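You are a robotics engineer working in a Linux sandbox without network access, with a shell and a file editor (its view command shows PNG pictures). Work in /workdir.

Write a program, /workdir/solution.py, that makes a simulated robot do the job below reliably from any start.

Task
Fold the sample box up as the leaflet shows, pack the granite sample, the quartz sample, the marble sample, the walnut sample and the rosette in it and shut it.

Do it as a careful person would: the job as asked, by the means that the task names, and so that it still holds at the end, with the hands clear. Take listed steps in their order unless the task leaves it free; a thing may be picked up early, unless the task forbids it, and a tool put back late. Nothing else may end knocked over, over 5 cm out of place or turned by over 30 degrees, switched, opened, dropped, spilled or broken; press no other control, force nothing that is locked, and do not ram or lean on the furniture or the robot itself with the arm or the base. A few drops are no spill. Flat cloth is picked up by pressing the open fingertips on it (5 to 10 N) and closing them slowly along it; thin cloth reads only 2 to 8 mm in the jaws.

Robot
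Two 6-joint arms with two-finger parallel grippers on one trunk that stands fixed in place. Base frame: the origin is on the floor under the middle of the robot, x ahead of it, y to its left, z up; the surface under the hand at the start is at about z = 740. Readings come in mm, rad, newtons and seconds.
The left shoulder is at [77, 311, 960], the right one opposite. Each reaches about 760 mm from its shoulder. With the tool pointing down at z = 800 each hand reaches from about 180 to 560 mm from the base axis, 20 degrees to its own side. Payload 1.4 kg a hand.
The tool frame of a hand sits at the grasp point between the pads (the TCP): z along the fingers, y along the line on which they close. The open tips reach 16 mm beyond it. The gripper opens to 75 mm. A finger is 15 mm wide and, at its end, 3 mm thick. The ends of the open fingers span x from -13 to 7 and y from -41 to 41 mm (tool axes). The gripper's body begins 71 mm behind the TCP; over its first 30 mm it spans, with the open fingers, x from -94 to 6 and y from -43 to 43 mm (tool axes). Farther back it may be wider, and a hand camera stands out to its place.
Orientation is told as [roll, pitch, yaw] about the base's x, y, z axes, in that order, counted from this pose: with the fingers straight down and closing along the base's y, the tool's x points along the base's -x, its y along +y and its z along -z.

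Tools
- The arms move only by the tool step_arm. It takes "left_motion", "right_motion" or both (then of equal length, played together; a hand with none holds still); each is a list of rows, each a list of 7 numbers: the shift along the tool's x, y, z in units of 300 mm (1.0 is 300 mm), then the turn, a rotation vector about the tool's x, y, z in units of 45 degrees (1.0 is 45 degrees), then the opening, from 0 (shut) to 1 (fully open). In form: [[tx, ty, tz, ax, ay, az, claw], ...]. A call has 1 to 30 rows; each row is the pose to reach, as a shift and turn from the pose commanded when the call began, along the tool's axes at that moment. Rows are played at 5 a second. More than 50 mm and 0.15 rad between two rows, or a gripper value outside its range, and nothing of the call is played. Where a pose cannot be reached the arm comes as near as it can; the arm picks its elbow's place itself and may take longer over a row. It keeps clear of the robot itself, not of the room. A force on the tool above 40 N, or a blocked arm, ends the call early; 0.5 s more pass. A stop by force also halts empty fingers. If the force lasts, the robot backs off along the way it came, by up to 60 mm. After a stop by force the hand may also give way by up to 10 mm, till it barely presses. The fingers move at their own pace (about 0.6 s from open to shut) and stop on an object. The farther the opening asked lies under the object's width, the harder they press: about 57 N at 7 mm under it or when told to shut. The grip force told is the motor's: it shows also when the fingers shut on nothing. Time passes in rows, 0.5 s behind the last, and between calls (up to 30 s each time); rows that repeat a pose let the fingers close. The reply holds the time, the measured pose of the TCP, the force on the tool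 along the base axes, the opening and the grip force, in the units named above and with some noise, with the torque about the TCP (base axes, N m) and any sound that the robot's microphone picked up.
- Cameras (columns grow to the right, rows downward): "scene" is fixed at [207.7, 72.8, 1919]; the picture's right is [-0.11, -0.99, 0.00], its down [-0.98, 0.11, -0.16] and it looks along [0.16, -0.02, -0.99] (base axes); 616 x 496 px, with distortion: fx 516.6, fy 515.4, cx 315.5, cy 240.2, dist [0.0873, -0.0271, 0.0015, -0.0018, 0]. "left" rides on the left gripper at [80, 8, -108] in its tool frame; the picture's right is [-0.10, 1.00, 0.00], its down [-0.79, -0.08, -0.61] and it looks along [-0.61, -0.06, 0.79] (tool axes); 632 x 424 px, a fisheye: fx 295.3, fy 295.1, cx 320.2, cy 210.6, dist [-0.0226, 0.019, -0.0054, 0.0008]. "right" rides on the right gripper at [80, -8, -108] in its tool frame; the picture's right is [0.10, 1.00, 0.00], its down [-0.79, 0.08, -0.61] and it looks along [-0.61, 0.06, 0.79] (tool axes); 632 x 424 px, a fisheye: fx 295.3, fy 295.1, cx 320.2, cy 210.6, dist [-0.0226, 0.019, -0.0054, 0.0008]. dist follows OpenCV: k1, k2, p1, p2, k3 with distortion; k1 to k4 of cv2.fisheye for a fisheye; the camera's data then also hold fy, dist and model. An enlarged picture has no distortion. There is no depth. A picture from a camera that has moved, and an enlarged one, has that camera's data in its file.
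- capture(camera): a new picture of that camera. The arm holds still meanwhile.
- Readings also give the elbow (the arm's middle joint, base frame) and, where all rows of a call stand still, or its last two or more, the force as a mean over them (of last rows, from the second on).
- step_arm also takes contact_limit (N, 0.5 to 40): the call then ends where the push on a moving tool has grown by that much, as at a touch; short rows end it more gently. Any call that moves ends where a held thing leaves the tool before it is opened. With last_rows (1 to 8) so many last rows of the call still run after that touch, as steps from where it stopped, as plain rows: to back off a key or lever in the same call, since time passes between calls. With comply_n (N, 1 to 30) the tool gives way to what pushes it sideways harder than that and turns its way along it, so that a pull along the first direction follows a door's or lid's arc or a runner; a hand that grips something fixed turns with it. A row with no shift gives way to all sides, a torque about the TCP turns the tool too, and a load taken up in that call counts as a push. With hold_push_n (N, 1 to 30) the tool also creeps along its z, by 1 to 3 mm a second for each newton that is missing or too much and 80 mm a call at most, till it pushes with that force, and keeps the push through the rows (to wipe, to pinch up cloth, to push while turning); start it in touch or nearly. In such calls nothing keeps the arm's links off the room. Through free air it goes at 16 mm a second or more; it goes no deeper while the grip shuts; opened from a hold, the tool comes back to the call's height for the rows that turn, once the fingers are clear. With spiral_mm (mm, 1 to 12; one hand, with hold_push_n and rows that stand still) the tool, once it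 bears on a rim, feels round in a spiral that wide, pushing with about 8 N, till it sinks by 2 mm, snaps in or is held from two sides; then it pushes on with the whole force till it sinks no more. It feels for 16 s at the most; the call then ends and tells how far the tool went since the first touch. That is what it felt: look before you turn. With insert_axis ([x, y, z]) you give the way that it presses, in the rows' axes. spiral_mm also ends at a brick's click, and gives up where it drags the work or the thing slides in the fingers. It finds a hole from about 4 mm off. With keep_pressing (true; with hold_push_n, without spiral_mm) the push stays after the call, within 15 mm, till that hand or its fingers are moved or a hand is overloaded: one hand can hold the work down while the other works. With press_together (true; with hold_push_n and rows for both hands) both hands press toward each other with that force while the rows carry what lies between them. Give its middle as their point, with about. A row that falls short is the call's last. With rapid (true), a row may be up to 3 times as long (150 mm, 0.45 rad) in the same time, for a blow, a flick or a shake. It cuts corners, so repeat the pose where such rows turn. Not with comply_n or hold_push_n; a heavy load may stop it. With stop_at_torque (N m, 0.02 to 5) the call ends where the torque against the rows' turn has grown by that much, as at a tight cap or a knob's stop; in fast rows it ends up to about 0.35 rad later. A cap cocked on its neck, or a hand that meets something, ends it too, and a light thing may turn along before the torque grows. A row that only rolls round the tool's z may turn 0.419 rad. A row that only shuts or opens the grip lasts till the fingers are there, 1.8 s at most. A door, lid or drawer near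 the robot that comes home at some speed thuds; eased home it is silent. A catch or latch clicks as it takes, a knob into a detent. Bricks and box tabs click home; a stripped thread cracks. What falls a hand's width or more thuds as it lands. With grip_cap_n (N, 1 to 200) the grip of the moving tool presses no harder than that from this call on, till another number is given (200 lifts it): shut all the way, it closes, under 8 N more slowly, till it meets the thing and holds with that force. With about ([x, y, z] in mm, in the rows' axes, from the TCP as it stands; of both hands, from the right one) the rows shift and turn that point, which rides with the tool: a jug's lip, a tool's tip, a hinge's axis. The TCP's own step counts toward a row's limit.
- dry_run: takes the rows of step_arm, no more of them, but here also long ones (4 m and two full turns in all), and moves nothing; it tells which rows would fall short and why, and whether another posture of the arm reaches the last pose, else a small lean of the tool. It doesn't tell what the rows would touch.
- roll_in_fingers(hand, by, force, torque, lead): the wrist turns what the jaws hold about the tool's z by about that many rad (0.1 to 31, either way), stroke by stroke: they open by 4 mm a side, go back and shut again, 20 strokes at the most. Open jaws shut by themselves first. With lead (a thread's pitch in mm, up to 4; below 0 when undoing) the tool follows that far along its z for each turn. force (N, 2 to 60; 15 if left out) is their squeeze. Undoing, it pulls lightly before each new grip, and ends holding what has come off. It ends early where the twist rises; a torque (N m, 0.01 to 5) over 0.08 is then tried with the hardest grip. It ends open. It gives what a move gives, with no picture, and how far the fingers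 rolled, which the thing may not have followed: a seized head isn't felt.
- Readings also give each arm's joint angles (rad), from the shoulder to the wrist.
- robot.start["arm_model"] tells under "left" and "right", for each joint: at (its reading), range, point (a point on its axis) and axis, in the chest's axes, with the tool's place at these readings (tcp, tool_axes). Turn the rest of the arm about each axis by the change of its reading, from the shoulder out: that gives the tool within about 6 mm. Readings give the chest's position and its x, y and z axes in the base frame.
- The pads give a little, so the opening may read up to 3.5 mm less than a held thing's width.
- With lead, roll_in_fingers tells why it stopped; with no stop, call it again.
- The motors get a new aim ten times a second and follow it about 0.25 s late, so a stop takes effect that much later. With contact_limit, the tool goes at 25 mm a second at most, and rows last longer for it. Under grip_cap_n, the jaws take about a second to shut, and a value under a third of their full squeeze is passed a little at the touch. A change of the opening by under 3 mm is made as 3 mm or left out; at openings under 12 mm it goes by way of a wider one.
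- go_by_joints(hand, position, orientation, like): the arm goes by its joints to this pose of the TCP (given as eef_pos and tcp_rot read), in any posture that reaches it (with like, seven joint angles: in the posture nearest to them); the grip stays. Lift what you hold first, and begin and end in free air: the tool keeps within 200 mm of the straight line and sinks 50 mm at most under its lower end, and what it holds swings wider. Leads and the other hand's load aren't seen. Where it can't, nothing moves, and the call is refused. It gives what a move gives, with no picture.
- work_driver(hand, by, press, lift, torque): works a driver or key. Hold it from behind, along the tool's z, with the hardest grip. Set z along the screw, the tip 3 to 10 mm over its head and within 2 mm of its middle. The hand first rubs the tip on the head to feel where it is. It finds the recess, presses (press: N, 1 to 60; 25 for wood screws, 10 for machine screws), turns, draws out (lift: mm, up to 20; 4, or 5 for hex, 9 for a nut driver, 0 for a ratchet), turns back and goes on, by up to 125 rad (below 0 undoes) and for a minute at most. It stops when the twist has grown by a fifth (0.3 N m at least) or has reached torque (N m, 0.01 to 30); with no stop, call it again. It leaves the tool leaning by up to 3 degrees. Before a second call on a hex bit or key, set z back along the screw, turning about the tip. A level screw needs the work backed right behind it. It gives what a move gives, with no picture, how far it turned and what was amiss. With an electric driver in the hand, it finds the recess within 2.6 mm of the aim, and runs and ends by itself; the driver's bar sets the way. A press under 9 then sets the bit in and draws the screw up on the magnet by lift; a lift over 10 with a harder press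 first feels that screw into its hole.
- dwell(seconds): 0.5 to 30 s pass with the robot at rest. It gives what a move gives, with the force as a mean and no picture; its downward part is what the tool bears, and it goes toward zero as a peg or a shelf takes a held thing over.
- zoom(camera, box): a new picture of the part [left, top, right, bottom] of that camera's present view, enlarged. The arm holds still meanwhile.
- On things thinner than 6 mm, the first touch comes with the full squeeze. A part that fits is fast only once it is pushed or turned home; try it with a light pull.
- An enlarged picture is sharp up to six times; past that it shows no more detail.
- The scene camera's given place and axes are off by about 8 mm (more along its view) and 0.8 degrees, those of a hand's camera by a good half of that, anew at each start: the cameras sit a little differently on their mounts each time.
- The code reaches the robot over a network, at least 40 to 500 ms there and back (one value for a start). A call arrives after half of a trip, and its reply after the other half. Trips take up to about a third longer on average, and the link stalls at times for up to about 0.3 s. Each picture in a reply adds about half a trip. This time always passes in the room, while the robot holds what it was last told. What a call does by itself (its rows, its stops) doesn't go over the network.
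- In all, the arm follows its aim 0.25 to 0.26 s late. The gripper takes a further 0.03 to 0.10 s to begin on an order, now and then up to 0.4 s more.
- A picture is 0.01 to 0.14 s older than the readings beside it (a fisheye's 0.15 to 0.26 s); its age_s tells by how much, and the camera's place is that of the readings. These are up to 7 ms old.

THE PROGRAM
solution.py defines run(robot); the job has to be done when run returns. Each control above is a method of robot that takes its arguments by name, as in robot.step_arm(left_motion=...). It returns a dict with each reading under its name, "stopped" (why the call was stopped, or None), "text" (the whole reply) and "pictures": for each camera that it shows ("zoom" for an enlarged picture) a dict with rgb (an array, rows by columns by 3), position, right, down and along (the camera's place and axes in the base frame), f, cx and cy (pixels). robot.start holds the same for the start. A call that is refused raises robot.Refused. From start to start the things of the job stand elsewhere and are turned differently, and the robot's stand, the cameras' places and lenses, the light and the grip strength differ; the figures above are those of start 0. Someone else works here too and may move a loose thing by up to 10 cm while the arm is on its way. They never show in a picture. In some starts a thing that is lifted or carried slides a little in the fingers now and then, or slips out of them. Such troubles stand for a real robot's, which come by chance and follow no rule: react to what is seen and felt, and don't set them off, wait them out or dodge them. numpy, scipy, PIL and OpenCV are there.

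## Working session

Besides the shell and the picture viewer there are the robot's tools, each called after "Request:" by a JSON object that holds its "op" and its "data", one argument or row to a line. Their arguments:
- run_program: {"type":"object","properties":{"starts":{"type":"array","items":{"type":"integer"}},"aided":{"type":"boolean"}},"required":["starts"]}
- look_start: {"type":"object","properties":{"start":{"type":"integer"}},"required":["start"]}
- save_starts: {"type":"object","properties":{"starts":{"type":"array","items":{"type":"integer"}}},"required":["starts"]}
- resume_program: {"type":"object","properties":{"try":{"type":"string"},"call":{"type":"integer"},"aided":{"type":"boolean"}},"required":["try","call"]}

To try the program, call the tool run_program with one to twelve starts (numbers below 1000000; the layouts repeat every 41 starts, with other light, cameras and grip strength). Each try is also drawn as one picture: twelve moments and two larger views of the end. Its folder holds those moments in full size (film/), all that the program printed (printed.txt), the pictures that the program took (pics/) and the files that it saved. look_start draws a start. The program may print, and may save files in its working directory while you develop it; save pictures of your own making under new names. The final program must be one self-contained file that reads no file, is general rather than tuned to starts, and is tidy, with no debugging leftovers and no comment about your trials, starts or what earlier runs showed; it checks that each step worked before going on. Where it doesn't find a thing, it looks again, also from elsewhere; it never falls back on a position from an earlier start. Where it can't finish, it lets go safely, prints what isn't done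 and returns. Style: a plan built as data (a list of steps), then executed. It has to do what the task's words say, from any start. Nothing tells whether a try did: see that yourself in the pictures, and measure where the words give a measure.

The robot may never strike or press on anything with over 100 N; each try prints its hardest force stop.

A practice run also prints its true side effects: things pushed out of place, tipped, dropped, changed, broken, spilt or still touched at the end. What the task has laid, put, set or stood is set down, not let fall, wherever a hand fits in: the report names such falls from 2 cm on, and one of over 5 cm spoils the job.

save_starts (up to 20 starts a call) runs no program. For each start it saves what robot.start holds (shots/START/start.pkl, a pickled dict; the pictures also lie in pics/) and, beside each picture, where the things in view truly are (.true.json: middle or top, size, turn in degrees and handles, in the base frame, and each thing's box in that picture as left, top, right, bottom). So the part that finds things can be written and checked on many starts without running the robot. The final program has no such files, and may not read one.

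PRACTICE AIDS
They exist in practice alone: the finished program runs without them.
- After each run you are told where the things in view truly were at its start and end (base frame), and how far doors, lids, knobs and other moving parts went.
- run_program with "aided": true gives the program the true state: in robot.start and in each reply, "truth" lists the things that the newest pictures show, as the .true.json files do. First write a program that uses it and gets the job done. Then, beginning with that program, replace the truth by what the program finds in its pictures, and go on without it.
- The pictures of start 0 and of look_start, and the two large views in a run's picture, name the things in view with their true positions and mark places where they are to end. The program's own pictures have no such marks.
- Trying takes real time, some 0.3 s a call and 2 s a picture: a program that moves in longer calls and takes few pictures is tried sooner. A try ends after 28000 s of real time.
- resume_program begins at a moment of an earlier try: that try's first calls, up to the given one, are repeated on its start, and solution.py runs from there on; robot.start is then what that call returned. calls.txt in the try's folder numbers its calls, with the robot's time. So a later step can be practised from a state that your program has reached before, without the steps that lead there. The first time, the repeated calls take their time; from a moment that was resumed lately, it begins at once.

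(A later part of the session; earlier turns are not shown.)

```bash
cd /workdir; sed -n 1,340p src/e_strokes.py
```

```text
# ----------------------------------------------------------------- strokes
# A stroke gives the waypoints of one hand in the frame of the box.

def upright(camera, lean=0.0, toward=0.0):
    """Tool axes with the fingers down and the camera toward azimuth `camera`; the top then leans toward `toward`."""
    return rz(toward) @ ry(lean) @ rz(camera - toward) @ np.diag([1.0, -1.0, -1.0])


def across(lean, side, tilt):
    """Tool axes for fingers that close across a crease. The top leans outward by `lean` and toward the camera,
    which is on `side`, by `tilt`."""
    return ry(lean) @ rx(-tilt * side) @ upright(90 * side)


def tool(at, R, point=TIP):
    """The pose that has `point` of the tool at `at`."""
    return Pose(at - R @ point, R)


def rim(width, angle, strip=0.0):
    """The lower edge of a panel's free rim in its crease's frame; a strip behind the crease turns half as far."""
    return vec(0, 0, CARD / 2) + ry(-angle) @ vec(width, 0, -CARD / 2) + (ry(-angle / 2) - np.eye(3)) @ vec(strip, 0, 0)


class Stroke:
    hands = HANDS
    touches = ()      # the panels that it is meant to touch
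    moves = {}        # the angles to which it takes panels
    beside = [slice(None)]    # the keys that it is at during each stroke of the other hand
    cost = 0.0        # how much less it is liked than the plainest of its kind
    slack = 0.0       # how far it is to keep from the other panels
    weight = 1.0      # how much carrying a good place for it is worth

    def keys(self):
        """The waypoints by which its room is judged; the first is where it begins."""
        raise NotImplementedError

    def firmness(self, hand, poses, pushes, slips):
        """How firm the arm is for it at these poses and wrenches, counted as room, after so many slips."""
        return np.full(poses.p.shape[:-1], np.inf)


class Flip(Stroke):
    """Starts a panel off the table: one fingertip pins the card behind the crease, the other grips the rim and
    the hand rolls over."""

    ROLL, PIN, SQUEEZE = 34.0, 24.0, 17

    def __init__(self, name, angles, along, side, tilt):
        self.frame, self.side, self.tilt = PANELS[name].frame(along), side, tilt
        self.pin = vec(-2.5 if name == "inner wall" else -4, 0, CARD)
        self.span = rim(PANELS[name].width, max(angles[name], 0))[0] + 1
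        self.touches, self.cost = (name,), abs(tilt) / 2 + abs(along) / 30

    @classmethod
    def kinds(cls, name, angles):
        return [cls(name, angles, a, s, t) for a in PANELS[name].grips for s in (1, -1) for t in (-15, 0, 15)]

    def firmness(self, hand, poses, pushes, slips):
        """The grip holds less well far from the shoulder and where the hand rolls toward it."""
        reach = (poses.p - SHOULDER[hand])[..., :2]
        inward = self.side * (unit(reach) * unit(poses.R[..., :2, 1])).sum(-1)
        return np.minimum(495 - norm(reach), np.interp(slips, (0, 3), (17, 4)) + 60 * np.maximum(0.6 - inward, 0))

    def pin_back(self, by):
        """With the pin farther from the crease, the squeeze helps to lift the panel."""
        self.pin[0] -= by
        self.span += by

    def at(self, roll, wider=0.0, shift=(0, 0, 0), pin=0.0, lift=0.0, **how):
        gap = self.span + wider
        inner, outer = vec(6 * np.sign(self.tilt), -self.side * (gap / 2 + 3), 16), vec(0, self.side * gap / 2, 16)
        pose = tool(self.pin + shift, across(3 - roll, self.side, self.tilt), inner)
        lift = lift * (ry(-roll) @ UP)
        return To(pose, gap if wider else None, [(-pin * UP - lift, inner), (lift, outer)], **how).placed(self.frame)

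    def land(self):
        return [self.at(0, 7, (-2, 0, 8)), self.at(0, 7, (-2, 0, -1), speed=50), self.at(0, 7, (-2, 0, -1), self.PIN - 3, -7, speed=100)]

    def gripped(self, width):
        """Takes in where the fingers found the rim; tells whether they did."""
        off = self.span - 1 - width
        self.pin[0] += np.clip(off, -6, 6)
        self.span -= np.clip(off, -6, 6)
        return abs(off) < 9

    def roll(self, start, end):
        return [self.at(a, pin=self.PIN, lift=6 * min(a / 24, 1)) for a in np.linspace(start, end, 3)[1:]]

    def leave(self, roll=ROLL):
        return [self.at(roll, 12, pin=8, rows=2), self.at(roll, 12, (0, 0, 2)), self.at(roll, 12, (0, 0, 50))]

    def keys(self):
        return [self.at(0, 7, (-2, 0, 65)), self.land()[-1], self.at(self.ROLL, 1, pin=self.PIN, lift=6), self.leave()[-1]]


class Bend(Stroke):
    """Forks the rim of a raised panel, pinches it and bends it well over, so that it springs back about upright."""

    def __init__(self, name, angles, along, side, tilt, lean, top):
        panel, self.top = PANELS[name], top
        self.frame, self.width, self.side, self.tilt = panel.frame(along), panel.width, side, tilt
        self.rest, self.strip = max(angles[name], 13), 6.9 * (name == "inner wall")
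        self.lean = min(lean, 90 - self.rest)
        self.depth = min((rim(self.width, self.rest)[2] - 3 * sin(self.lean) - 0.5) / cos(self.lean) - 6 * abs(sin(tilt)), 24)
        self.touches = (name, *(n for n in PANELS if PANELS[n].parent == name))
        self.cost = abs(tilt) / 3 + abs(along) / 30 + abs(lean - 15) / 2 + (124 - top) * 0.6

    @classmethod
    def kinds(cls, name, angles, tops):
        return [cls(name, angles, *how) for how in product(PANELS[name].grips, (1, -1), (-15, 0, 15), (15, 8), tops)]

    def gap(self, angle):
        slant = max(90 - self.lean - angle, 0)
        return (self.depth * sin(slant) + CARD) / cos(slant)

    def at(self, angle, wider=0.0, shift=(0, 0, 0), press=0.0, **how):
        gap = min(self.gap(angle) + max(wider, 0), OPEN)
        place = rim(self.width, angle, self.strip * (angle > self.rest)) + shift
        pose = tool(place, across(min(self.lean, 90 - angle), self.side, self.tilt), vec(0, self.side * gap / 2, 16 - self.depth))
        return To(pose, gap + min(wider, 0), [(-press * UP, TIP)], **how).placed(self.frame)

    def fork(self):
        return [self.at(self.rest, 12, (8, 0, 30)), self.at(self.rest, 12, (5, 0, 0), speed=80), self.at(self.rest, rows=2)]

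    def bend(self):
        return ([self.at(a, -2) for a in np.linspace(self.rest, 90 - self.lean, 9)[1:]] + [self.at(90 - self.lean, -3)]
                + [self.at(a, -3, press=4) for a in np.linspace(90 - self.lean, self.top, 8)[1:]] + [To(rows=2)])

    def leave(self):
        return [self.at(a, -3) for a in (self.top - 18, 85, 75)] + [self.at(75, 24, (8, 0, 0), rows=2), self.at(75, 24, (10, 0, 50))]

    def keys(self):
        return [self.at(self.rest, 12, (8, 0, 60)), self.fork()[1], self.at(90, -3), self.at(self.top, -3, press=4), self.leave()[-1]]


class Flatten(Stroke):
    """One fingertip pins the lid; the other finger closes on a standing wing or flap and lays it down, so that it
    springs back past upright."""

    LEAN, PIN, WIDE, NARROW = 22.0, 55.0, 72.0, 22.0

    def __init__(self, name, along, side, tilt):
        self.frame, self.side, self.tilt = PANELS[name].frame(along), side, tilt
        self.touches, self.cost = (name,), abs(tilt) / 3 + abs(along) / 30

    @classmethod
    def kinds(cls, name):
        return [cls(name, a, s, t) for a in PANELS[name].grips for s in (1, -1) for t in (-15, 0, 15)]

    def at(self, gap, out=0.0, up=0.0, pin=0.0, lay=0.0, **how):
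        inner, outer = vec(6 * np.sign(self.tilt), -self.side * (gap / 2 + 3), 16), vec(0, self.side * gap / 2, 16)
        pose = tool(vec(out - self.PIN, 0, CARD + up), across(-self.LEAN, self.side, self.tilt), inner)
        return To(pose, gap, [(-pin * UP, inner), (-lay * UP, outer)], **how).placed(self.frame)

    def fork(self):
        return [self.at(OPEN, 22, 10), self.at(OPEN, 0, 6, speed=80), self.at(self.WIDE, 0, -1, 12, speed=100)]

    def bend(self):
        return [self.at(gap, 0, -1, 12, lay, rows=3) for gap, lay in ((60, 3), (48, 8), (36, 12), (self.NARROW, 16))] + [To(rows=2)]

    def leave(self):
        return [self.at(45, 0, -1, 8, 3, rows=3), self.at(self.WIDE, 0, -1, 4, rows=4), self.at(OPEN, 4, 6), self.at(OPEN, 8, 55)]

    def keys(self):
        return [self.at(OPEN, 22, 60), self.fork()[0], self.fork()[-1], self.bend()[-2]]


class Hold(Stroke):
    """The shut fingertips pressed on the floor of the box."""

    def __init__(self, place, camera, lean, toward, press):
        self.place, self.R, self.press = vec(*place, CARD), upright(camera, lean, toward), press
        self.corner = vec(6, 3, 16) * np.r_[-np.sign(np.round(self.R[2, :2], 2)), 1]
        self.cost = abs(lean - 20) / 4 + abs(place[0]) / 6

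    @classmethod
    def kinds(cls, rows, press=18.0):
        return [cls((x, y), c + t, lean, t, press) for x in (-40, 0, 40) for y in rows for t in range(0, 360, 45)
                for lean, c in ((10, 0), (25, 0), (25, 45), (25, -45), (25, 90), (25, -90), (40, 75), (40, -75))]

    def at(self, height, press=0.0, **how):
        return To(tool(self.place + height * UP, self.R, self.corner), 0, [(-press * UP, self.corner)], **how)

    def land(self):
        return [self.at(8), self.at(-1, speed=50), self.at(-1, self.press, speed=100)]

    def leave(self):
        return [self.at(-1), self.at(85)]

    def keys(self):
        return [self.at(85), self.at(0, self.press)]


class Twist(Stroke):
    """Pinches an ear from above and turns it round its crease."""

    WALL = 80.0

    def __init__(self, name, angles, side, tilt):
        wall = PANELS[name].parent
        self.frame, self.side, self.tilt = PANELS[wall].frame(), side, tilt
        self.end = np.sign(PANELS[name].out[1] * PANELS[wall].out[0])
        self.rest, self.start, self.top = angles[wall], angles[name], 127.0 if "back" in name else 110.0
        self.touches, self.moves, self.cost = (name, wall), {name: self.top, wall: self.WALL}, abs(tilt) / 3

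    @classmethod
    def kinds(cls, name, angles):
        return [cls(name, angles, s, t) for s in (1, -1) for t in (-15, 0, 15)]

    def at(self, angle, gap=0.0, out=0.0, wall=WALL, **how):
        radius = 32 if self.side != self.end else 42
        ear = turn_about((0, 0, CARD / 2), ry(90 - wall)) @ turn_about((0, self.end * 78, 0), rz(self.end * angle))
        pose = ear @ tool(vec(0, self.end * (78 + radius), 30 + out), across(0, self.side, self.tilt))
        return To(pose, gap, [], **how).placed(self.frame)

    def fork(self):
        to_rest = Pose(self.frame.R @ (rim(45, self.rest) - rim(45, self.WALL)))
        return [self.at(self.start, 40, 60).placed(to_rest), self.at(self.start, 40, speed=100).placed(to_rest), self.at(self.start, 3, rows=3)]

    def bend(self):
        return ([self.at(a, speed=np.interp(a, (30, 80), (150, 50))) for a in np.linspace(self.start, self.top, 10)]
                + [self.at(self.top, rows=3)])

    def leave(self):
        wall = (self.WALL + self.rest) / 2
        return [self.at(90), self.at(75), self.at(75, 36, wall=wall, rows=3), self.at(75, 36, 60, wall=wall)]

    def keys(self):
        return self.fork()[:2] + [self.at(a) for a in (55, self.top)] + self.leave()[-1:]


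class Raise(Stroke):
    """Pinches the standing inner wall and lifts the front wall by it."""

    TOP, DEPTH = 78.0, 22.0
    touches, moves = ("front wall", "wall top", "inner wall"), {"front wall": TOP, "inner wall": 30}

    def __init__(self, angles, side, tilt):
        self.frame, self.side, self.tilt = PANELS["front wall"].frame(), side, tilt
        self.start, self.rest = angles["front wall"], angles["wall top"] + angles["inner wall"]
        self.cost = abs(tilt) / 3

    @classmethod
    def kinds(cls, angles):
        return [cls(angles, s, t) for s in (1, -1) for t in (-15, 0, 15)]

    def at(self, angle, gap=0.0, out=0.0, lift=0.0, **how):
        slope = min(self.rest + angle, np.interp(angle, (0, self.TOP), (self.rest + 15, 105)))
        place = vec(0, 0, CARD / 2) + ry(-angle) @ vec(57.9, 0, 0) + ry(-slope) @ vec(49.1 - self.DEPTH + out, 0, 0)
        return To(tool(place, across(90 - slope, self.side, self.tilt)), gap, [(ry(-angle) @ UP * lift, TIP)], **how).placed(self.frame)

    def fork(self):
        return [self.at(self.start, 44, 60), self.at(self.start, 44, speed=100), self.at(self.start, 3, rows=3), self.at(self.start)]

    def bend(self):
        return [self.at(a, lift=2.5, speed=100) for a in np.linspace(self.start, self.TOP, 9)[1:]] + [self.at(self.TOP, lift=2.5, rows=2)]

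    def leave(self):
        return [self.at(60), self.at(42), self.at(42, 40, rows=3), self.at(42, 40, 45)]

    def keys(self):
        return self.fork()[:2] + [self.at(35), self.bend()[-1]] + self.leave()[-1:]


class Heave(Stroke):
    """Pinches a wing hard and swings the lid and the back wall up by it."""

    TOP = 78.0
    touches = ("back wall", "lid", "lid flap", "right lid wing", "left lid wing")
    moves = {"back wall": TOP, "lid": 0}

    def __init__(self, wing, angles, camera, tilt, slant):
        name = wing + " lid wing"
        self.sign, self.camera, self.tilt, self.slant = SIDES[wing], camera, tilt, slant
        self.rest, self.back, self.lid = angles[name], angles["back wall"], angles["lid"]
        self.frame = PANELS[name].frame(self.sign * np.interp(tilt, (20, 60), (-25, 5)))
        self.cost = abs(tilt - 30) / 10 + abs(slant - 98) / 5

    @classmethod
    def kinds(cls, angles):
        grips = [(-1, 0), (-1, 20), (1, 15), (1, 30), (1, 45), (1, 60)]
        return [cls(w, angles, c, t, slant) for w in SIDES for c, t in grips for slant in (98, 106)]

    def at(self, back, lid, gap=0.0, out=0.0, pull=0.0, **how):
        R = across(90 - self.slant, self.sign * self.camera, self.tilt * self.camera)
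        place = vec(0, 0, CARD / 2) + ry(-(self.rest if gap else self.slant)) @ vec(17, 0, 0)
        flat = self.frame @ tool(place - out * R[:, 2], R)
        hinge = flat.inv() @ vec(92 * self.sign, 132.6, 1.5)
        pose = fold({"back wall": back, "lid": lid})["lid"] @ flat
        return To(pose, gap, [(rx(back) @ UP * pull, hinge)], **how)

    def fork(self):
        start = self.back, self.lid
        return [self.at(*start, 40, 55), self.at(*start, 40, speed=100), self.at(*start, 3, rows=3), self.at(*start)]

    def bend(self):
        way = np.linspace((self.back, self.lid), (self.TOP, -7), 8)[1:]
        return [self.at(b, lid, pull=np.interp(b, (20, 80), (2, 4)), speed=120) for b, lid in way] + [To(rows=2)]

    def leave(self):
        rest = 36
        return [self.at(rest + 15, -3, pull=1), self.at(rest, -3), self.at(rest, -3, 40, rows=3), self.at(rest, -3, 40, 55)]

    def keys(self):
        return self.fork()[:2] + self.bend()[3:7:3] + self.leave()[-1:]


class Shove(Stroke):
    """Shut fingertips reach behind one end of the raised back wall and push it toward the holding hand."""

    TOP = 95.0
    touches = ("back wall", "lid", "right back ear", "left back ear", "right lid wing", "left lid wing")
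    moves = {"back wall": TOP, "lid": 3}

    def __init__(self, angles, end, behind, lean, camera):
        self.end, self.rest, self.behind, self.lean, self.camera = end, angles["back wall"], behind, lean, camera
        self.cost = abs(lean - 50) / 3 + abs(behind) / 10

    @classmethod
    def kinds(cls, angles):
        return [cls(angles, *how) for how in product((1, -1), (-15, 0, 15), (42, 50), (-90, 90))]

    def at(self, angle, clear=0.0, out=0.0, push=0.0, **how):
        along, normal = vec(0, cos(angle), sin(angle)), vec(0, -sin(angle), cos(angle))
        place = vec(self.end * (80 + out), 81.6, 1.5) + 42 * along - (7 + clear) * normal + UP * max(out - 45, 0) * 1.5
        toward = 90 - self.end * (90 - np.interp(angle, (50, 105), (self.behind, 45)))
        R = upright(toward + self.end * self.camera, np.interp(angle, (50, 105), (self.lean, 30)), toward)
        return To(tool(place, R), 0, [(push * (normal - vec(0.7 * self.end, 0, 0)), TIP)], **how)

    def fork(self):
        return [self.at(self.rest, 8, 45), self.at(self.rest, 8, speed=80)]

    def bend(self):
        way = np.linspace(self.rest, self.TOP, 8)
        return [self.at(a, push=np.interp(a, (self.rest, 70, 95), (0, 2.5, 4.5)), speed=80) for a in way] + [To(rows=2)]

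    def leave(self):
```

```bash
cd /workdir; sed -n 340,680p src/e_strokes.py
```

```text
    def leave(self):
        return [self.at(self.TOP - 5, push=2), self.at(60), self.at(55, 10), self.at(55, 10, 45), self.at(55, 10, 80)]

    def keys(self):
        return [self.at(self.rest, 8, 80)] + self.fork() + self.bend()[-2:-1]


class Pinch(Stroke):
    """Pinches a side from above at an angle, to carry the box or to set the side upright."""

    turns, slack = True, 5.0

    def __init__(self, name, angles, along, side, tilt, angle):
        self.frame, self.side, self.tilt = PANELS[name].frame(along), side, tilt
        self.name, self.rest, self.angle = name, angles[name], max(angle, min(angles[name], 90))
        self.touches = (name, *(n for n in PANELS if PANELS[n].parent == name and angles[n] < 30))
        self.cost = abs(tilt) / 3 + abs(along) / 30 + abs(self.angle - self.rest) / 8

    @classmethod
    def kinds(cls, name, angles, upright, places=(-50, -18, 18, 50)):
        return [cls(name, angles, *how) for how in product(places, (1, -1), (-15, 0, 15, 30), upright)]

    def at(self, angle=None, gap=0.0, out=0.0, press=0.0, **how):
        place = vec(0, 0, CARD / 2 + out) + ry(-(angle or self.angle)) @ vec(47, 0, 0)
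        return To(tool(place, across(90 - self.angle, self.side, self.tilt), vec(0, 0, 0)), gap, [(-press * UP, TIP)], **how).placed(self.frame)

    def land(self, press=0.0):
        return [self.at(self.rest, 44, speed=100), self.at(gap=6, rows=4), self.at(), self.at(press=press, rows=3)]

    def bear(self):
        return self.at(out=2)

    def leave(self):
        slack = (self.rest + self.angle) / 2
        return [self.at(rows=2), self.at(slack, 44, rows=3), self.at(slack, 44, 60)]

    def keys(self):
        return [self.at(self.rest, 44, 60), self.at(self.rest, 44), self.at()]


class Drag(Stroke):
    """Both open fingertips pressed on the floor of the box, to draw it along while no side stands."""

    PRESS = 9.0
    turns = False

    def __init__(self, place, turn, tilt):
        self.place, self.R, self.cost = vec(*place, CARD), rz(turn) @ across(0, 1, tilt), abs(tilt) / 3

    @classmethod
    def kinds(cls):
        return [cls(*how) for how in product(((-45, 0), (45, 0), (0, 50)), range(0, 360, 45), (-15, 0, 15))]

    def at(self, height=-1.0, press=PRESS, **how):
        return To(tool(self.place + height * UP, self.R), 70, [(-press * UP, TIP)], **how)

    def land(self):
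        return [self.at(8, 0), self.at(press=0, speed=50), self.at(rows=4)]

    def bear(self):
        return self.at(speed=70)

    def leave(self):
        return [self.at(press=0, rows=3), self.at(65, 0)]

    def keys(self):
        return [self.at(65, 0), self.at()]


class Roll(Stroke):
    """One finger stands the front wall up and backs it; the other rolls the inner wall down over the ears.
    The palm then presses the tabs into their slots."""

    LEVER, PALM_TILT, SHARES, weight = 35.0, -28.0, (0.45, 0.87), 2.5
    touches = ("front wall", "wall top", "inner wall", "right front ear", "left front ear", "right side", "left side")
    moves = {"front wall": 93, "inner wall": 64, "right front ear": 105, "left front ear": 105, "right back ear": 85, "left back ear": 85}
    beside = [slice(0, 4), slice(3, 4), slice(3, 4), slice(3, 5), slice(4, 7)]

    def __init__(self, angles, side, along, tilt):
        self.side, self.along, self.tilt, self.rest = side, side * along, tilt, min(angles["front wall"], 60)
        self.lead, self.cost = 0.0, abs(tilt) / 5

    @classmethod
    def kinds(cls, angles):
        return [cls(angles, s, a, t) for s in (1, -1) for a in (42, 58) for t in (-12, 0, 12)]

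    def firmness(self, hand, poses, pushes, slips):
        return np.interp(yielding(hand, joints_for(hand, poses), pushes)[1], self.SHARES, (4, 22))

    def at(self, y, z, lean, gap, back=(0, 0), lead=(0, 0), tilt=None, speed=80, **how):
        """The backing pad's tip is at (y, z); `back` and `lead` are the two fingers' forces."""
        tips = [vec(0, k * self.side * gap / 2, 16) for k in (1, -1)]
        pose = tool(vec(self.along, y + self.lead, z), rz(-90) @ across(lean, self.side, self.tilt if tilt is None else tilt), tips[0])
        return To(pose, gap, [(vec(0, *f), tip) for f, tip in zip((back, lead), tips)], speed, **how)

    def behind(self, angle, clear=0.0, out=0.0, gap=OPEN, **how):
        along, normal = vec(-cos(angle), sin(angle)), vec(sin(angle), cos(angle))
        force = 0.08 * (angle - self.rest) * normal
        return self.at(*(vec(-81.6, 1.5) + (38 + out) * along - (1.5 + clear) * normal), 65, gap, force, **how)

    def land(self):
        return [self.behind(self.rest, 10, 62), self.behind(self.rest, 14, 30, speed=150), self.behind(self.rest, 12)]

    def stand(self):
        return [self.behind(a) for a in np.linspace(self.rest, 86, 6)]

    def beak(self, gap=24, load=1.0):
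        return self.at(-84, 40, 65 - 8 * load, gap, (4 + 1.2 * load, -3.5 * load), (0, -9 * load), rows=4)

    def over(self, height, lean, gap, back=0.0, press=0.0, reach=LEVER, **how):
        """The leading tip is over the inner wall, `reach` inside the front wall."""
        return self.at(reach - 81.6 - gap * cos(lean), height - gap * sin(lean), lean, gap, (back, 0), (0, -press), **how)

    def roll(self):
        return [self.at(-84, 40, 60, 48, (4, -1), rows=4), self.over(80, 48, 56, 4, rows=3), self.over(66, 40, 49, 4, 3, rows=3),
                self.over(62, 38, 48, 2, 9, rows=3)]

    def push(self, height, press):
        """The fork narrows as it sinks, so that the leading tip stays on the inner wall's face."""
        lean, gap = np.interp(height, (35, 55), (8, 15)), np.interp(height, (25, 35, 45, 55), (20, 28, 34, 38))
        return self.at(-84.5, height - gap * sin(lean), lean, gap, lead=(0, -press), tilt=self.PALM_TILT, rows=4)

    def palm(self, height, press=0.0, gap=0.0, **how):
        corner, pose = vec(-80, 0, -71), tool(vec(self.along, -77.5, 0), rz(-90) @ across(0, self.side, self.PALM_TILT))
        return To(pose.shifted(UP * (56 + height - (pose @ corner)[2])), gap, [(-press * UP, corner)], **how)

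    def leave(self):
        return [self.palm(0), self.palm(2, gap=70, rows=3), self.palm(30, gap=70), self.at(-116, 90, 10, 70)]

    def keys(self):
        return (self.land()[::2] + [self.stand()[-1], self.beak(), self.roll()[-1], self.push(55, 30)]
                + [self.palm(0, 30, 12), self.leave()[-1]])


class Press(Roll):
    """The palm alone, on a wall whose tabs are not yet home."""

    SHARES, moves = (0.75, 0.95), {}

    @classmethod
    def kinds(cls, angles):
        return [cls(angles, s, a, 0) for s in (1, -1) for a in (42, 58)]

    def land(self):
        return self.leave()[-2::-1]

    def keys(self):
        return [self.palm(45, gap=70), self.palm(0, 30, 12), self.leave()[-1]]


def lid_point(back, opening, along, depth=0.0):
    """A point `along` the lid from its hinge and `depth` under it; `opening` is the lid's slope above the rim."""
    return (vec(0, 81.6, 1.5) + 51 * vec(0, cos(back), sin(back)) + along * vec(0, -cos(opening), sin(opening))
            - depth * vec(0, sin(opening), cos(opening)))


SHUT_FINGERS = np.array([(x, y, -z) for z in np.arange(0, 36.0) for x in (6, -6 - z) for y in (-3 - z / 5.6, 3 + z / 5.6)])


def back_wall_at(angles, opening):
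    """A push on the lid brings the back wall upright before the lid's own crease gives."""
    return min(angles["back wall"] + 0.9 * (180 - angles["back wall"] - angles["lid"] - opening), 90)


class Swing(Stroke):
    """Shut fingers reach behind one edge of the lid and swing it over till it is ajar."""

    INSET, AJAR, LEVERS = 24.0, 23.0, (92, 72)
    firmer = 0.0    # how much harder than usual the creases push back
    touches = ("back wall", "lid", "lid flap", "right lid wing", "left lid wing")
    moves = {"back wall": 90, "lid": 90 - AJAR}

    def __init__(self, angles, end, lean, turn, camera, lever):
        self.angles, self.end, self.lean, self.turn, self.camera, self.lever = dict(angles), end, lean, turn, camera, lever
        self.start = 180 - angles["back wall"] - angles["lid"]
        self.cost = abs(lean - 45) / 4 + abs(turn) / 8 + (max(self.LEVERS) - lever) / 4

    @classmethod
    def kinds(cls, angles):
        return [cls(angles, *how) for how in product((1, -1), (35, 45, 55), (-30, -15, 0, 15), (-90, -135, 180), cls.LEVERS)]

    def at(self, opening, clear=0.0, away=(0, 0, 0), press=0.0, counter=0.0, speed=100, **how):
        toward = 90 - self.end * (90 - self.turn)
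        R = upright(toward + self.end * self.camera, np.interp(opening, (40, 100), (30, self.lean)), toward)
        normal, fingers = rx(-opening) @ UP, SHUT_FINGERS @ R.T
        sunk = (fingers @ normal)[fingers[:, 0] * self.end < self.INSET + 1.5].min()
        place = lid_point(back_wall_at(self.angles, opening), opening, self.lever, sunk - 1.5 - clear)
        return To(tool(place + (vec(92.4 - self.INSET, 0, 0) + away) * (self.end, 1, 1), R), 0,
                  [(-press * normal - vec(0, counter, 0), TIP)], speed, **how)

    def fork(self):
        return [self.at(self.start, 12, (35, 0, 0), speed=150), self.at(self.start, 12)]

    def bend(self):
        return [self.at(a, press=2) for a in np.linspace(self.start, min(self.start, 55), 5)]

    def lower(self, opening):
        return [self.at(opening, press=2 + self.firmer, speed=30, rows=2), To(rows=2)]

    def hold(self):
        return self.at(22, press=3 + self.firmer, counter=1.5, rows=6)

    def tuck(self):
        return [self.at(8, press=6.5 + self.firmer, counter=1, speed=30), To(rows=2)]

    def press(self):
        return [to for press in (8, 13) for to in (self.at(0, press=press, speed=30), To(rows=4))] + [self.at(0)]

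    def opening(self, tip):
        """The lid's slope, as the place of the fingertips on it tells."""
        slopes = np.arange(-20, 100, 4.0)
        return np.interp(0, [(rx(-a) @ UP) @ (self.at(a).pose @ TIP - tip) for a in slopes], slopes)

    def leave(self):
        return [self.at(45), self.at(65), self.at(80, 6), self.at(80, 10, (60, 0, 30))]

    def keys(self):
        return [self.at(self.start, 12, (55, -15, 45)), self.fork()[-1], self.at(80), self.at(self.AJAR), self.leave()[-1]]


class Prop(Swing):
    """Holds the back wall steep by the lid, so that the back ears slide in along it while the sides come upright."""

    AJAR, LEVERS = 98.0, (50,)

    def bend(self):
        return [self.at(a, press=np.interp(a, (self.AJAR, 130), (1.2, 0))) for a in np.linspace(self.start, self.AJAR, 5)]

    def leave(self):
        return [self.at(115), self.at(125, 6), self.at(125, 10, (55, -15, 45))]

    def keys(self):
        return [self.at(self.start, 12, (55, -15, 45)), self.fork()[-1], self.at(self.AJAR)]


class Guide(Stroke):
    """Shut fingertips hold the box by the top of its front wall, and then push the flap in over it."""

    TOP, IN, HIGH = -75.0, -69.0, 61.0
    touches = ("front wall", "wall top", "inner wall", "right front ear", "left front ear", "lid", "lid flap")

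    def __init__(self, along, side, lean, tilt):
        self.along, self.R = along, rz(-90) @ across(lean, side, tilt)
        self.cost, self.lead = abs(along) / 15 + abs(lean - 22) / 4 + abs(tilt) / 6, np.zeros(3)

    @classmethod
    def kinds(cls):
        return [cls(*how) for how in product((-30, 0, 30), (1, -1), (16, 22, 30), (-15, 0, 15, 30))]

    def at(self, y=TOP, z=56.0, push=(0, 0, 0), speed=60, **how):
        return To(tool(vec(self.along, y, z) + self.lead, self.R), 0, [(vec(*push), TIP)], speed, **how)

    def land(self):
        return [self.at(z=64, speed=100), self.at(rows=3), self.at(push=(0, 0, -9), rows=3)]

    def make_way(self):
        return [self.at(z=60, rows=3), self.at(-108, 64)]

    def push_in(self, deeper=0):
        return self.at(self.IN + deeper, self.HIGH, (0, 3.0, 0), speed=40, rows=4)

    def leave(self):
        return [self.at(-88, 68), self.at(-112, 115, speed=150)]

    def keys(self):
        return [self.at(-112, 115), self.land()[-1], self.push_in()]


class Take(Stroke):
    """Grips a sample across its width, in the sample's frame."""

    FORCE, TILTS = 35, (0, 12, 22)

    def __init__(self, name, quarter, tilt, spare=25):
        self.width, self.tilt, self.wide = SAMPLES[name][1], tilt, min(SAMPLES[name][1] + spare, OPEN)
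        turn = rz(90 * quarter)
        self.grip = tool(turn @ vec(0, -3 * sin(tilt), 4 + 6 * sin(tilt)), turn @ across(0, 1, tilt))
        self.cost = abs(tilt - 10) / 6 + (25 - spare) / 2

    @classmethod
    def kinds(cls, name):
        quarters = (1, 3) if SAMPLES[name][0] > SAMPLES[name][1] else range(4)
        return [cls(name, *how) for how in product(quarters, cls.TILTS, (25, 11))]

    def at(self, height, gap=0.0, **how):
        return To(self.grip.shifted(height * UP), gap, [], **how)

    def keys(self):
        return [self.at(68, self.wide), self.at(0, self.wide)]


class Put(Take):
    """Sets a sample down at a place in the box."""

    hands = ("left",)

    def __init__(self, name, place, quarter, tilt):
        super().__init__(name, quarter, tilt)
        self.place, self.grip = place, place @ self.grip

    @classmethod
    def kinds(cls, name, place=None):
        place = place or Pose((*PLACES[name][:2], CARD))
        return [cls(name, place, *how) for how in product((1, 3) if PLACES[name][2] == "y" else (0, 2), cls.TILTS)]

    def keys(self):
        return [self.at(65, self.width), self.at(0, self.width + 6)]


class Slide(Stroke):
    """The shut fingers lean over a sample, bear on its far top edge and draw it along; in the sample's frame."""

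    PRESS = 3.0

    def __init__(self, name, heading, length, lean, camera):
        half, self.way = vec(*SAMPLES[name][:2]) / 2, vec(cos(heading), sin(heading), 0)
        self.edge = UP * SAMPLES[name][2] - self.way * ((half / (np.abs(self.way[:2]) + 1e-6)).min() + 2)
        self.length, self.R = length, upright(heading + camera, lean, heading)
        self.touch = vec(0, 5.5 * np.sign(-self.R[2, 1]), 16 - min(10 / cos(lean), 16))
        self.cost = abs(wrap(heading, 90)) / 2 + abs(lean - 40) / 5 + length / 40

    @classmethod
    def kinds(cls, name):
        return [cls(name, *how) for how in product(range(0, 360, 15), (40, 75, 110, 150), (25, 40, 55), (90, -90))]

    def at(self, along, height=0.0, press=0.0, **how):
        return To(tool(self.edge + along * self.way + height * UP, self.R, self.touch), 0, [(-press * UP, self.touch)], **how)

    def draw(self):
        return [self.at(-4, 8), self.at(-2, 0, self.PRESS, speed=40), self.at(self.length, 0, self.PRESS, speed=80), To(rows=2)]

    def leave(self):
        return [self.at(self.length - 5, 6), self.at(self.length - 15, 55)]

    def keys(self):
        return [self.at(-4, 50), self.at(-4), self.at(self.length), self.leave()[-1]]
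```

```bash
cd /workdir; cat src/h_watch.py src/dev.py; cat sm.sh lg.sh mv.sh
```

```text
# ------------------------------------------------- moving about and looking

def tilted(x, y, z, pitch, roll, spin):
    return Pose((x, y, z), rx(roll) @ ry(-pitch) @ rz(spin) @ TOOL_DOWN)


PARK = {"left": tilted(235, 480, 960, 0, 0, -50), "right": tilted(235, -480, 960, 0, 0, 50)}
OVERVIEWS = [[("right", tilted(250, -240, 1040, 10, 0, 0)), ("right", tilted(250, -160, 1080, 10, 15, -45)),
              ("left", tilted(250, 240, 1080, 20, 0, -45)), ("left", tilted(250, 0, 1080, 30, 0, 45))],
             [("left", tilted(250, 80, 1080, 10, -15, -45)), ("left", tilted(300, 200, 1040, 5, 0, 0)),
              ("right", tilted(250, -80, 1080, 10, 15, 90)), ("right", tilted(350, -80, 1080, 10, 15, 90))]]
POSE_DOUBT = vec(4, 4, 1.2, 1.5, 0.35, 0.35)
WANTED = np.r_[1.2, 1.2, 0.4, 3, 1, 1, np.full(len(JOINTED), 3.0)]    # the doubt that a good look leaves
SLIM = 15.0                                                            # an opening at which the fingers hide little


def differ(a, b):
    """How far the corners of the box lie apart at two poses."""
    return norm(a.p - b.p) + 2 * abs(wrap(a.yaw() - b.yaw()))


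class Watch:
    """Takes the hands through free air and keeps the scene up to date."""

    def __init__(self, robot):
        self.body = Body(robot)
        self.arms = self.body.arms
        self.scene = Scene(self.arms)
        self.shape = BoxShape(self.scene)
        self.lenses = {h: View(robot.start["pictures"][h]) for h in HANDS}
        self.doubt = np.full(len(JOINTED), 0.3)
        self.dice = np.random.default_rng(0)
        self.faults = Trouble, robot.Refused, ValueError, IndexError

    def way_room(self, hand, stops, gap, laden):
        """The room along a way by the joints, beyond what its two ends have."""
        scene, other = self.scene, self.arms[OTHER[hand]]
        stops = np.clip(stops, LOWEST + 1, HIGHEST - 1)
        q = np.concatenate([np.linspace(a, b, 10) for a, b in zip(stops, stops[1:])]) + self.arms[hand].offset
        tools, body = tool_at(hand, q), balls(hand, q)
        rooms = [apart(body, balls(other.name, other.q + other.offset)), (scene.off_furniture(body) - BALL_RADII).min(-1),
                 tools.p[:, 2] - TABLE_Z - 40]
        if scene.box:
            card = tools.inv().spread(scene.box @ card_points(scene.angles))
            rooms.append(off_hand(card, 50 if laden else gap).min(-1))
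            if laden:
                rooms.append(outside(card, vec(-42, -30, -10), vec(42, 30, 22)).min(-1))
        rooms = np.array(rooms)
        return (rooms - np.minimum(rooms[:, [0, -1]].min(1) - 3, 20)[:, None]).min()

    def travel(self, hand, goal, gap=None, laden=False):
        """Takes a hand through free air; tells whether it got there."""
        arm = self.arms[hand]
        gap = arm.gap if gap is None else gap
        start, end = arm.q_goal, arm.solve(goal)
        ways = [[end]]
        for height in (870, 930, 1000, 1080):
            first, last = (arm.solve(p.shifted(UP * max(0, height - p.p[2]))) for p in (arm.goal, goal))
            ways += [[first, last, end], [first, arm.solve(PARK[hand].shifted(UP * max(0, height - 960))), last, end]]
        ways = ways[:1] + ways[1::2] + ways[2::2]
        rooms = [self.way_room(hand, [start] + way, gap, laden) for way in ways]
        stop = self.body.move({hand: self.body.swing(hand, ways[np.argmax(np.minimum(rooms, 0))], gap) + [To(rows=2)]}, rapid=not laden)
        if not stop and (arm.in_doubt or norm(arm.pose.p - arm.goal.p) > 12):
            self.body.wait(0.6)
            arm.recover_aim()
            stop = self.body.move({hand: [To(goal, gap, rows=2)]})
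        return not stop and norm(arm.pose.p - arm.goal.p) < 12

    def park(self, *hands):
        for hand in hands or HANDS:
            for _ in range(3):
                if norm(self.arms[hand].goal.p - PARK[hand].p) > 20:
                    self.travel(hand, PARK[hand])

    def look(self, hand):
        return Sight(self.body.robot.capture(camera=hand)["pictures"][hand], self.arms[hand], self.arms[OTHER[hand]])

    def look_from(self, hand, pose, gap=SLIM):
        self.travel(hand, pose, gap)
        self.body.wait(0.5)
        return self.look(hand)

    def tour(self, views, gap=SLIM):
        sights = []
        for hand, pose in views:
            self.park(OTHER[hand])
            sights.append(self.look_from(hand, pose, gap))
        return sights

    def viewpoints(self, hand, target, near, far):
        """Poses, drawn by lot, at which a hand has room and its camera has a point in view."""
        arm, other, u = self.arms[hand], self.arms[OTHER[hand]], self.dice.uniform(-1, 1, (6, 6000))
        R = rx(42 * u[0]) @ ry(42 * u[1]) @ rz(180 * u[2]) @ TOOL_DOWN
        rays = unit(np.c_[0.12 * u[3] - 0.32, 0.4 * u[4], np.ones(len(R))]) * np.interp(u[5], (-1, 1), (near, far))[:, None]
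        tools = Pose(target, R) @ Pose(-rays - arm.mount.p)
        q = joints_for(hand, tools)
        fit = np.flatnonzero((self.scene.arm_room(hand, q) > 10) & (tools.p[:, 2] > TABLE_Z + 90))[:400]
        tools, body, card = tools[fit], balls(hand, q[fit]), self.scene.box @ card_points(self.scene.angles)[::4]
        room = np.min([apart(body, balls(other.name, other.q + other.offset)), off_hand(tools.inv().spread(card), SLIM).min(-1),
                       (norm(body[:, :, None] - card).min(-1) - BALL_RADII).min(-1)], 0)
        return tools[np.flatnonzero(room > 25)[:250]]

    def view_from(self, hand, tools, gap):
        """The box's edge points as the camera would have them at these poses: their weights and the ways out."""
        arm, lens = self.arms[hand], self.lenses[hand]
        cameras = tools @ arm.mount
        points, _, out, kind = self.shape.outline(np.tile(box_state(self.scene), (len(tools.p), 1)), cameras.p, 2)
        seen = sample(past_gripper(lens, arm.mount, gap), lens.project(points, cameras[:, None])) * ~through(cameras.p[:, None], points, *CHEST)
        return seen * WEIGHT[kind] ** 2 / (2 + (norm(points - cameras.p[:, None]) / 280) ** 2), out

    # The first look round

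    def survey(self):
        """Finds the blank, the leaflet, the table and the samples, and calibrates the arms on the blank."""
        scene = self.scene
        for views in OVERVIEWS * 2:
            sights = self.tour(views, OPEN)
            scene.box, shots = find_blank(sights)
            if not shots:
                continue
            scene.leaflet = find_leaflet(sights, [s.clear_of(self.shape.hides) for s in sights])
            close = [sight for hand in HANDS for sight in self.tour(self.calibration_views(hand))]
            fits = [(sight.arm.name, sight.q, *fit_blank(sight, scene.box)) for sight in close]
            good = [fit[:4] for fit in fits if fit[4] > 60]
            scene.box, misses = calibrate(self.arms, shots + good, scene.box)
            if len(good) > 0.7 * len(close) and np.percentile(misses, 80) < 8:
                break
        else:
            raise Trouble("the flat box is not to be made out")
        for sight in sights + close:
            sight.place()
        scene.box = on_table(*scene.box.p[:2], scene.box.yaw())
        scene.leaflet = find_leaflet(sights, [s.clear_of(self.shape.hides) for s in sights])
        scene.corners = map_table(sights + close, [s.clear_of(self.shape.hides, scene.behind_leaflet) for s in sights + close])
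        scene.edge = scene.corners[0][0]
        self.hunt(sights + close)

    def calibration_views(self, hand):
        """Views of the blank from postures that differ as much as they can."""
        self.park(OTHER[hand])
        tools = self.viewpoints(hand, self.scene.box @ vec(0, 40, 0), 230, 420)
        weight = self.view_from(hand, tools, SLIM)[0].sum(1)
        tools = tools[weight > 0.7 * np.percentile(weight, 90)]
        q, picks = joints_for(hand, tools), [0]
        spaced = q / (q.std(0) + 8)
        for _ in range(8):
            picks.append(norm(spaced[:, None] - spaced[picks]).min(1).argmax())
        return [(hand, tools[i]) for i in sorted(set(picks[1:]), key=lambda i: q[i, 5])]

    # Following the box

    def vantage(self, hand, doubt, used):
        """The pose from which a hand's camera would tell most of what is in doubt, and how much doubt it would leave."""
        arm, state = self.arms[hand], box_state(self.scene)
        moved = self.shape.outline(state + np.r_[[0 * state], 0.01 * np.eye(len(state))], self.scene.box @ vec(9, 9, 900), 2)[0]
        shifts = np.clip((moved[1:] - moved[0]) / 0.01, -6, 6)
        share = (norm(shifts) * (doubt / WANTED)[:, None])[6:].sum(0) + 1e-6
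        tools = self.viewpoints(hand, (np.average(moved[0], 0, share) + moved[0].mean(0)) / 2, 250, 430)
        if not len(tools.p):
            return np.inf, hand, next(pose for h, pose in OVERVIEWS[len(used) % 2] if h == hand)
        weight, out = self.view_from(hand, tools, SLIM)
        J = np.einsum("knj,hnj->hnk", shifts, out)
        left = np.diagonal(np.linalg.inv(np.swapaxes(J * weight[..., None], 1, 2) @ J + np.diag(doubt ** -2.0)), 0, 1, 2)
        cost = (left / WANTED ** 2).sum(1) - weight.sum(1) / 20 + np.abs(joints_for(hand, tools) - arm.q_goal).sum(1) / 500
        cost += sum(3 * np.exp(-(norm((tools @ arm.mount.p) - sight.pose.p) / 110) ** 2) for sight in used)
        return cost.min(), hand, tools[cost.argmin()]

    def adopt(self, state, left):
        self.scene.box, self.doubt = on_table(*state[:3]), left[6:]
        self.scene.angles.update({name: angle if angle > 1.5 or name == "lid" else 0.0 for name, angle in zip(JOINTED, state[6:])})
        if latched(self.scene.angles):
            self.scene.angles.update(LATCHED)

    def guess(self, outcome):
        """The state that the box has if the work has left these angles, and the doubt about it."""
        angles = {**self.scene.angles, **outcome}
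        creep = np.array([25 if name in outcome else 3 if abs(angles[name]) > 3 else 0.8 for name in JOINTED])
        doubt = np.minimum(np.hypot(self.doubt, creep), np.where(creep > 3, 25, 5.9))
        doubt[[latched(angles) and name in LATCHED for name in JOINTED]] = 0.3
        return np.r_[state_of(self.scene.box), [angles[name] for name in JOINTED]], np.r_[POSE_DOUBT * (2, 2, 2, 1, 1, 1), doubt]

    def inspect(self, hand, *outcomes, alone=True):
        """Finds the box again after it was worked on. Each outcome has angles that the work may have left;
        the first is the one that takes most room."""
        outcomes, sights = outcomes or ({},), []
        if alone:
            self.park(OTHER[hand])
        guesses = [self.guess(outcome) for outcome in outcomes]
        self.scene.angles.update(outcomes[0])
        left, needed = guesses[0][1], [0, 1, 2] + [6 + JOINTED.index(name) for name in outcomes[0]]
        for attempt in range(7):
            _, hand, pose = min((self.vantage(h, left, sights) for h in (HANDS if alone and attempt else [hand])), key=lambda v: v[0])
            if alone:
                self.park(OTHER[hand])
            sights.append(self.look_from(hand, pose))
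            if len(sights) < min(len(outcomes), 2):
                continue
            state, left, share, _ = max((follow_box(sights[-2:], self.shape, *guess, NEARBY) for guess in guesses), key=lambda fit: fit[3])
            if share < 0.55:
                wider = np.r_[30, 30, 8, POSE_DOUBT[3:], np.full(len(JOINTED), 4.0 * attempt)]
                guesses = [(prior, np.maximum(doubt, wider)) for prior, doubt in guesses]
                left = guesses[0][1]
                if alone and attempt in (2, 4):
                    self.look_round(guesses, OVERVIEWS[attempt // 4])
                continue
            self.adopt(state, left)
            if (left[needed] < 1.7 * WANTED[needed]).all() or attempt > 1:
                return sights
        raise Trouble("the box is not to be made out")

    def look_round(self, guesses, views):
        """Looks the whole table over for the box and moves the guesses to where it is found."""
        sights = self.tour(views)
        state, _, share, _ = max((follow_box(sights, self.shape, *guess, ANYWHERE) for guess in guesses), key=lambda fit: fit[3])
        if share > 0.45:
            self.scene.box = on_table(*state[:3])
            for prior, _ in guesses:
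                prior[:3] = state[:3]

    def glance(self, sight):
        """Sets the box's pose right by a look from near by; tells whether it was about where it was thought to be."""
        state, _, share, _ = follow_box([sight], self.shape, box_state(self.scene), np.r_[POSE_DOUBT, np.clip(self.doubt, 0.5, 3)])
        if share > 0.5:
            self.scene.box = on_table(*state[:3])
        return share > 0.5

    # Following the samples

    def hunt(self, sights=()):
        """Looks the table over for the samples that are not packed."""
        scene, sights = self.scene, list(sights)
        names = [name for name in SAMPLES if name not in scene.packed]
        for views in [[]] * bool(sights) + OVERVIEWS:
            sights += self.tour(views)
            masks = [sight.clear_of(self.shape.hides, scene.behind_leaflet) for sight in sights]
            scene.samples = find_samples(sights, masks, scene.corners, names, self.shape.hides)
            if len(scene.samples) == len(names):
                return

    def spot(self, sights, name, place, far=16, turn=15):
        """The pose of a sample that is thought to lie near a place, or None."""
        others = [(self.scene.box @ p).p[:2] for n, p in self.scene.packed.items() if n != name and place.p[2] < TABLE_Z + 10]
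        shape = BlockShape(name, self.shape.hides, Pose(UP * (place.p[2] - TABLE_Z)))
        state, score, share = fit_block(sights, shape, state_of(place), far, turn, others)
        return on_table(*state[:3]).shifted(shape.frame.p) if share > 0.4 and score > 3 else None


# ---- development helpers
import pickle, os, time, traceback
np.set_printoptions(precision=1, suppress=True, linewidth=200)
SHORT = {'right side': 'RS', 'left side': 'LS', 'right front ear': 'RFE', 'left front ear': 'LFE', 'right back ear': 'RBE', 'left back ear': 'LBE',
         'front wall': 'FW', 'wall top': 'WT', 'inner wall': 'IW', 'back wall': 'BW', 'lid': 'LID', 'lid flap': 'FLAP', 'right lid wing': 'RW', 'left lid wing': 'LW'}
def log(*a):
    with open('log.txt', 'a') as f: print(*a, file=f)
def truth_line(reply):
    return ' '.join('%s=%.0f' % (SHORT[t['name'][11:]], t['now']) for t in reply.get('truth', []) if t['name'][11:] in SHORT and abs(t['now']) > 1.5)
class Counter:
    def __init__(self, robot, n=0):
        self._r, self.n, self.start, self.Refused, self.last = robot, n, robot.start, robot.Refused, robot.start
    def __getattr__(self, name):
        def call(**kw):
            try:
                r = getattr(self._r, name)(**kw)
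            finally:
                self.n += 1
            self.last = r
            odd = [l for l in r["text"].split("\n") if not l.startswith("stopped") and name in ('step_arm', 'go_by_joints', 'dwell') and not l.startswith(('time_s', 'left_', 'right_', 'chest ')) and 'joints allow a turn' not in l and 'stops so far' not in l]
            if odd or r['stopped']: log('    <%d %s %s %d rows: %s | %s>' % (self.n, name, [k[0] for k in kw if 'motion' in k], len(kw.get('left_motion') or kw.get('right_motion') or ()), str(r["stopped"])[:60], " / ".join(odd)[:70]))
            return r
        return call
class _P(pickle.Pickler):
    def persistent_id(self, o):
        if isinstance(o, Counter): return 'robot'
        if isinstance(o, BoxShape): return 'shape'
        if (isinstance(o, type) or callable(o)) and globals().get(getattr(o, '__name__', '')) is o and getattr(o, '__module__', '') == __name__: return o.__name__
def save_state(job, note='', *things):
    robot = job.body.robot; coming, job.coming = job.coming, []
    for v in job.lenses.values(): v.rgb = np.zeros(v.rgb.shape[:2] + (0,))
    _P(open('state_%d.pkl' % robot.n, 'wb')).dump((job,) + things); job.coming = coming
    log('[%d t=%.0f cpu=%.0f] %s' % (robot.n, robot.last.get('time_s', -1), time.process_time(), note))
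def load_state(robot, run, call):
    robot = Counter(robot, call)
    class U(pickle.Unpickler):
        def persistent_load(self, i): return robot if i == 'robot' else None if i == 'shape' else globals()[i]
    out = U(open('/workdir/runs/%s/state_%d.pkl' % (run, call), 'rb')).load(); out[0].shape = BoxShape(out[0].scene)
    return out if len(out) > 1 else out[0]
def true_box(truth):
    T = {t['name']: t for t in truth}
    if 'sample box' not in T: return None
    return on_table(*T['sample box']['centre'][:2], T['sample box']['yaw'])
class DevJob(Job):
    fix, detail = None, False
    def look(self, hand):
        s = super().look(hand); r = self.body.robot.last; self.truth = r.get('truth', []); self.shot = self.body.robot.n; sc = self.scene
        _P(open('look_%03d.pkl' % self.shot, 'wb')).dump(dict(picture={k: v for k, v in r['pictures'][hand].items() if k != 'rgb'}, hand=hand, truth=self.truth, scene=sc, doubt=self.doubt, fix=self.fix))
        return s
    def off(self):
        B = true_box(self.truth)
        if B is None or self.fix is None: return ''
        d = (self.fix @ B).inv() @ self.scene.box
        return 'err %.0f,%.0f/%.1f' % (*d.p[:2], d.yaw())
    def survey(self):
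        super().survey(); B = true_box(self.body.robot.start.get('truth') or self.truth); sc = self.scene
        self.fix = B and sc.box @ B.inv()
        log('survey box', sc.box.p, '%.0f' % sc.box.yaw(), 'fix', B and sc.box.p - B.p, 'leaflet', sc.leaflet.p, '%.0f' % sc.leaflet.yaw(), 'table', *sc.corners, [a.offset for a in self.arms.values()])
    def hunt(self, sights=()):
        super().hunt(sights); log('  #%d hunt' % self.shot, *['%s %s' % (n[:3], state_of(p)[:3].round()) for n, p in self.scene.samples.items()])
    def inspect(self, hand, *outcomes, alone=True):
        expected = outcomes[0] if outcomes else ()
        try:
            out = super().inspect(hand, *outcomes, alone=alone)
        except Trouble:
            log('  #%d LOST' % self.shot, truth_line(self.body.robot.last)); raise
        T = {t['name'][11:]: t['now'] for t in self.truth if 'now' in t}; A = self.scene.angles
        log('  #%d inspect x%d box %s %s' % (self.shot, len(out), state_of(self.scene.box)[:3].round(), self.off()),
            *['%s=%.0f%s' % (SHORT[n], A[n], '(%.0f%s)' % (T[n], '!' * int(abs(T[n] - A[n]) > 5)) if n in T else '') for n in JOINTED if n in expected or abs(T.get(n, A[n]) - A[n]) > 5 or (not T and abs(A[n]) > 1)])
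        return out
    def glance(self, sight):
        box = self.scene.box; ok = super().glance(sight); d = box.inv() @ self.scene.box
        log('  #%d glance %s %s moved %.0f,%.0f/%.1f %s' % (self.shot, sight.arm.name[0], 'ok' if ok else 'FAILED', *d.p[:2], d.yaw(), self.off()))
        return ok
    def spot(self, sights, name, place, *a):
        out = super().spot(sights, name, place, *a); T = {t['name']: t for t in self.truth}
        log('  #%d spot %s' % (self.shot, name[:3]), out and (out.p - place.p)[:2], out and name in T and self.fix and 'err %s' % (out.p - self.fix @ vec(*T[name]['centre']))[:2], T.get(name, {}).get('centre'))
        return out
    def grip_as_seen(self, sight, name, put):
        before = put.grip; super().grip_as_seen(sight, name, put); log('  held', name[:3], 'w %.1f' % sight.arm.width, put.grip.p - before.p, np.degrees(log_rot(put.grip.R @ before.R.T)))
    def carry(self, hand, pick, boxes):
        log('  carry', hand[0], type(pick).__name__, '%.0f' % getattr(pick, 'angle', 0), state_of(boxes[0])[:3].round(), '->', state_of(boxes[-1])[:3].round()); return super().carry(hand, pick, boxes)
    def slide(self, name, *a):
        out = super().slide(name, *a); log('  slide', name, a, out); return out
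    def begin(self, step):
        detail, self.detail = self.detail, False; hand, strokes = super().begin(step); self.detail = detail
        log('  begin', hand[0], *['%s(%s)' % (type(s).__name__, ','.join('%s=%.0f' % (k[:4], v) for k, v in vars(s).items() if isinstance(v, (int, float)) and k not in ('cost', 'lead'))) for s in strokes[:2]])
        return hand, strokes
    def play(self, hand, way, box=None, cap=200):
        stop = super().play(hand, way, box, cap); a, F = self.arms[hand], self.scene.box
        with open('moves.txt', 'a') as f:
            print(self.body.robot.n, hand[0], 'tip', F.inv() @ (a.pose @ TIP), 'goal', F.inv() @ (a.goal @ TIP), 'F', F.R.T @ a.force, 'w %.1f/%.0f g %.0f' % (a.width, a.gap, a.grip), stop or '', file=f)
        if self.detail and len(way) + (way[-1].pose is not None) > 1: self.note(hand)
        return stop
    def note(self, hand, text='', w=230):
        r = self.body.robot.zoom(camera=hand, box=[320 - w, 424 - w * 1.34 - 60, 320 + w, 424 - 60]); log('    #%d %s %s: %s' % (self.body.robot.n, hand[0], text, truth_line(r)))
    def take_on(self, step):
        i = 29 - len(self.coming)
        save_state(self, 'step %d %s%s' % (i, step.title, ' (try %d)' % (self.tried + 1) if self.tried else ''))
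        self.detail = isinstance(step, self.detailed)
        try: super().take_on(step)
        except Exception as e:
            log('  FAULT %r' % e, '' if isinstance(e, Trouble) else traceback.format_exc()[-900:]); raise
        finally: self.detail = False
    def let_go(self):
        log('  let go'); super().let_go()
DevJob.detailed = (ShutStep,)
def dev_run(job, first=None):
    try:
        if first is None: work(job)
        else: print([s.title for s in execute(job, make_plan(side_order(job.scene))[first:])]); job.park()
    except Exception as e:
        log('CRASH', traceback.format_exc()[-1200:]); print('crash', repr(e)[:80])
    save_state(job, 'END')
#!/bin/bash
# sm.sh RUN : retries, faults and the end of each start
for d in runs/$1_start*; do echo "${d#runs/}: $(grep -o 'step [0-9]* .*(try [0-9]*)' $d/log.txt | awk '{n[$2]++} END {for (k in n) printf "%s:+%d ", k, n[k]}' | tr ' ' '\n' | sort -n | tr '\n' ' ') carries $(grep -c ' carry ' $d/log.txt) stops $(grep -c 'stopped in' $d/log.txt) lost $(grep -c LOST $d/log.txt) | $(grep inspect $d/log.txt | tail -1 | sed 's/.*err//' | cut -c1-70)"; done
#!/bin/bash
# lg.sh RUN FROMSTEP [N]
sed -n "/\] step $2 /,\$p" runs/$1/log.txt | grep -v 'glance . ok' | sed 's/inspect/I/; s/ sample//g; s/ t=-1//; s/  */ /g' | cut -c1-190 | head -${3:-60}
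#!/bin/bash
awk -v a=$2 -v b=$3 '$1>=a && $1<=b' runs/$1/moves.txt | sed 's/  */ /g; s/\[ /[/g; s/\.[0-9]*\([] ]\)/\1/g' | cut -c1-130
```

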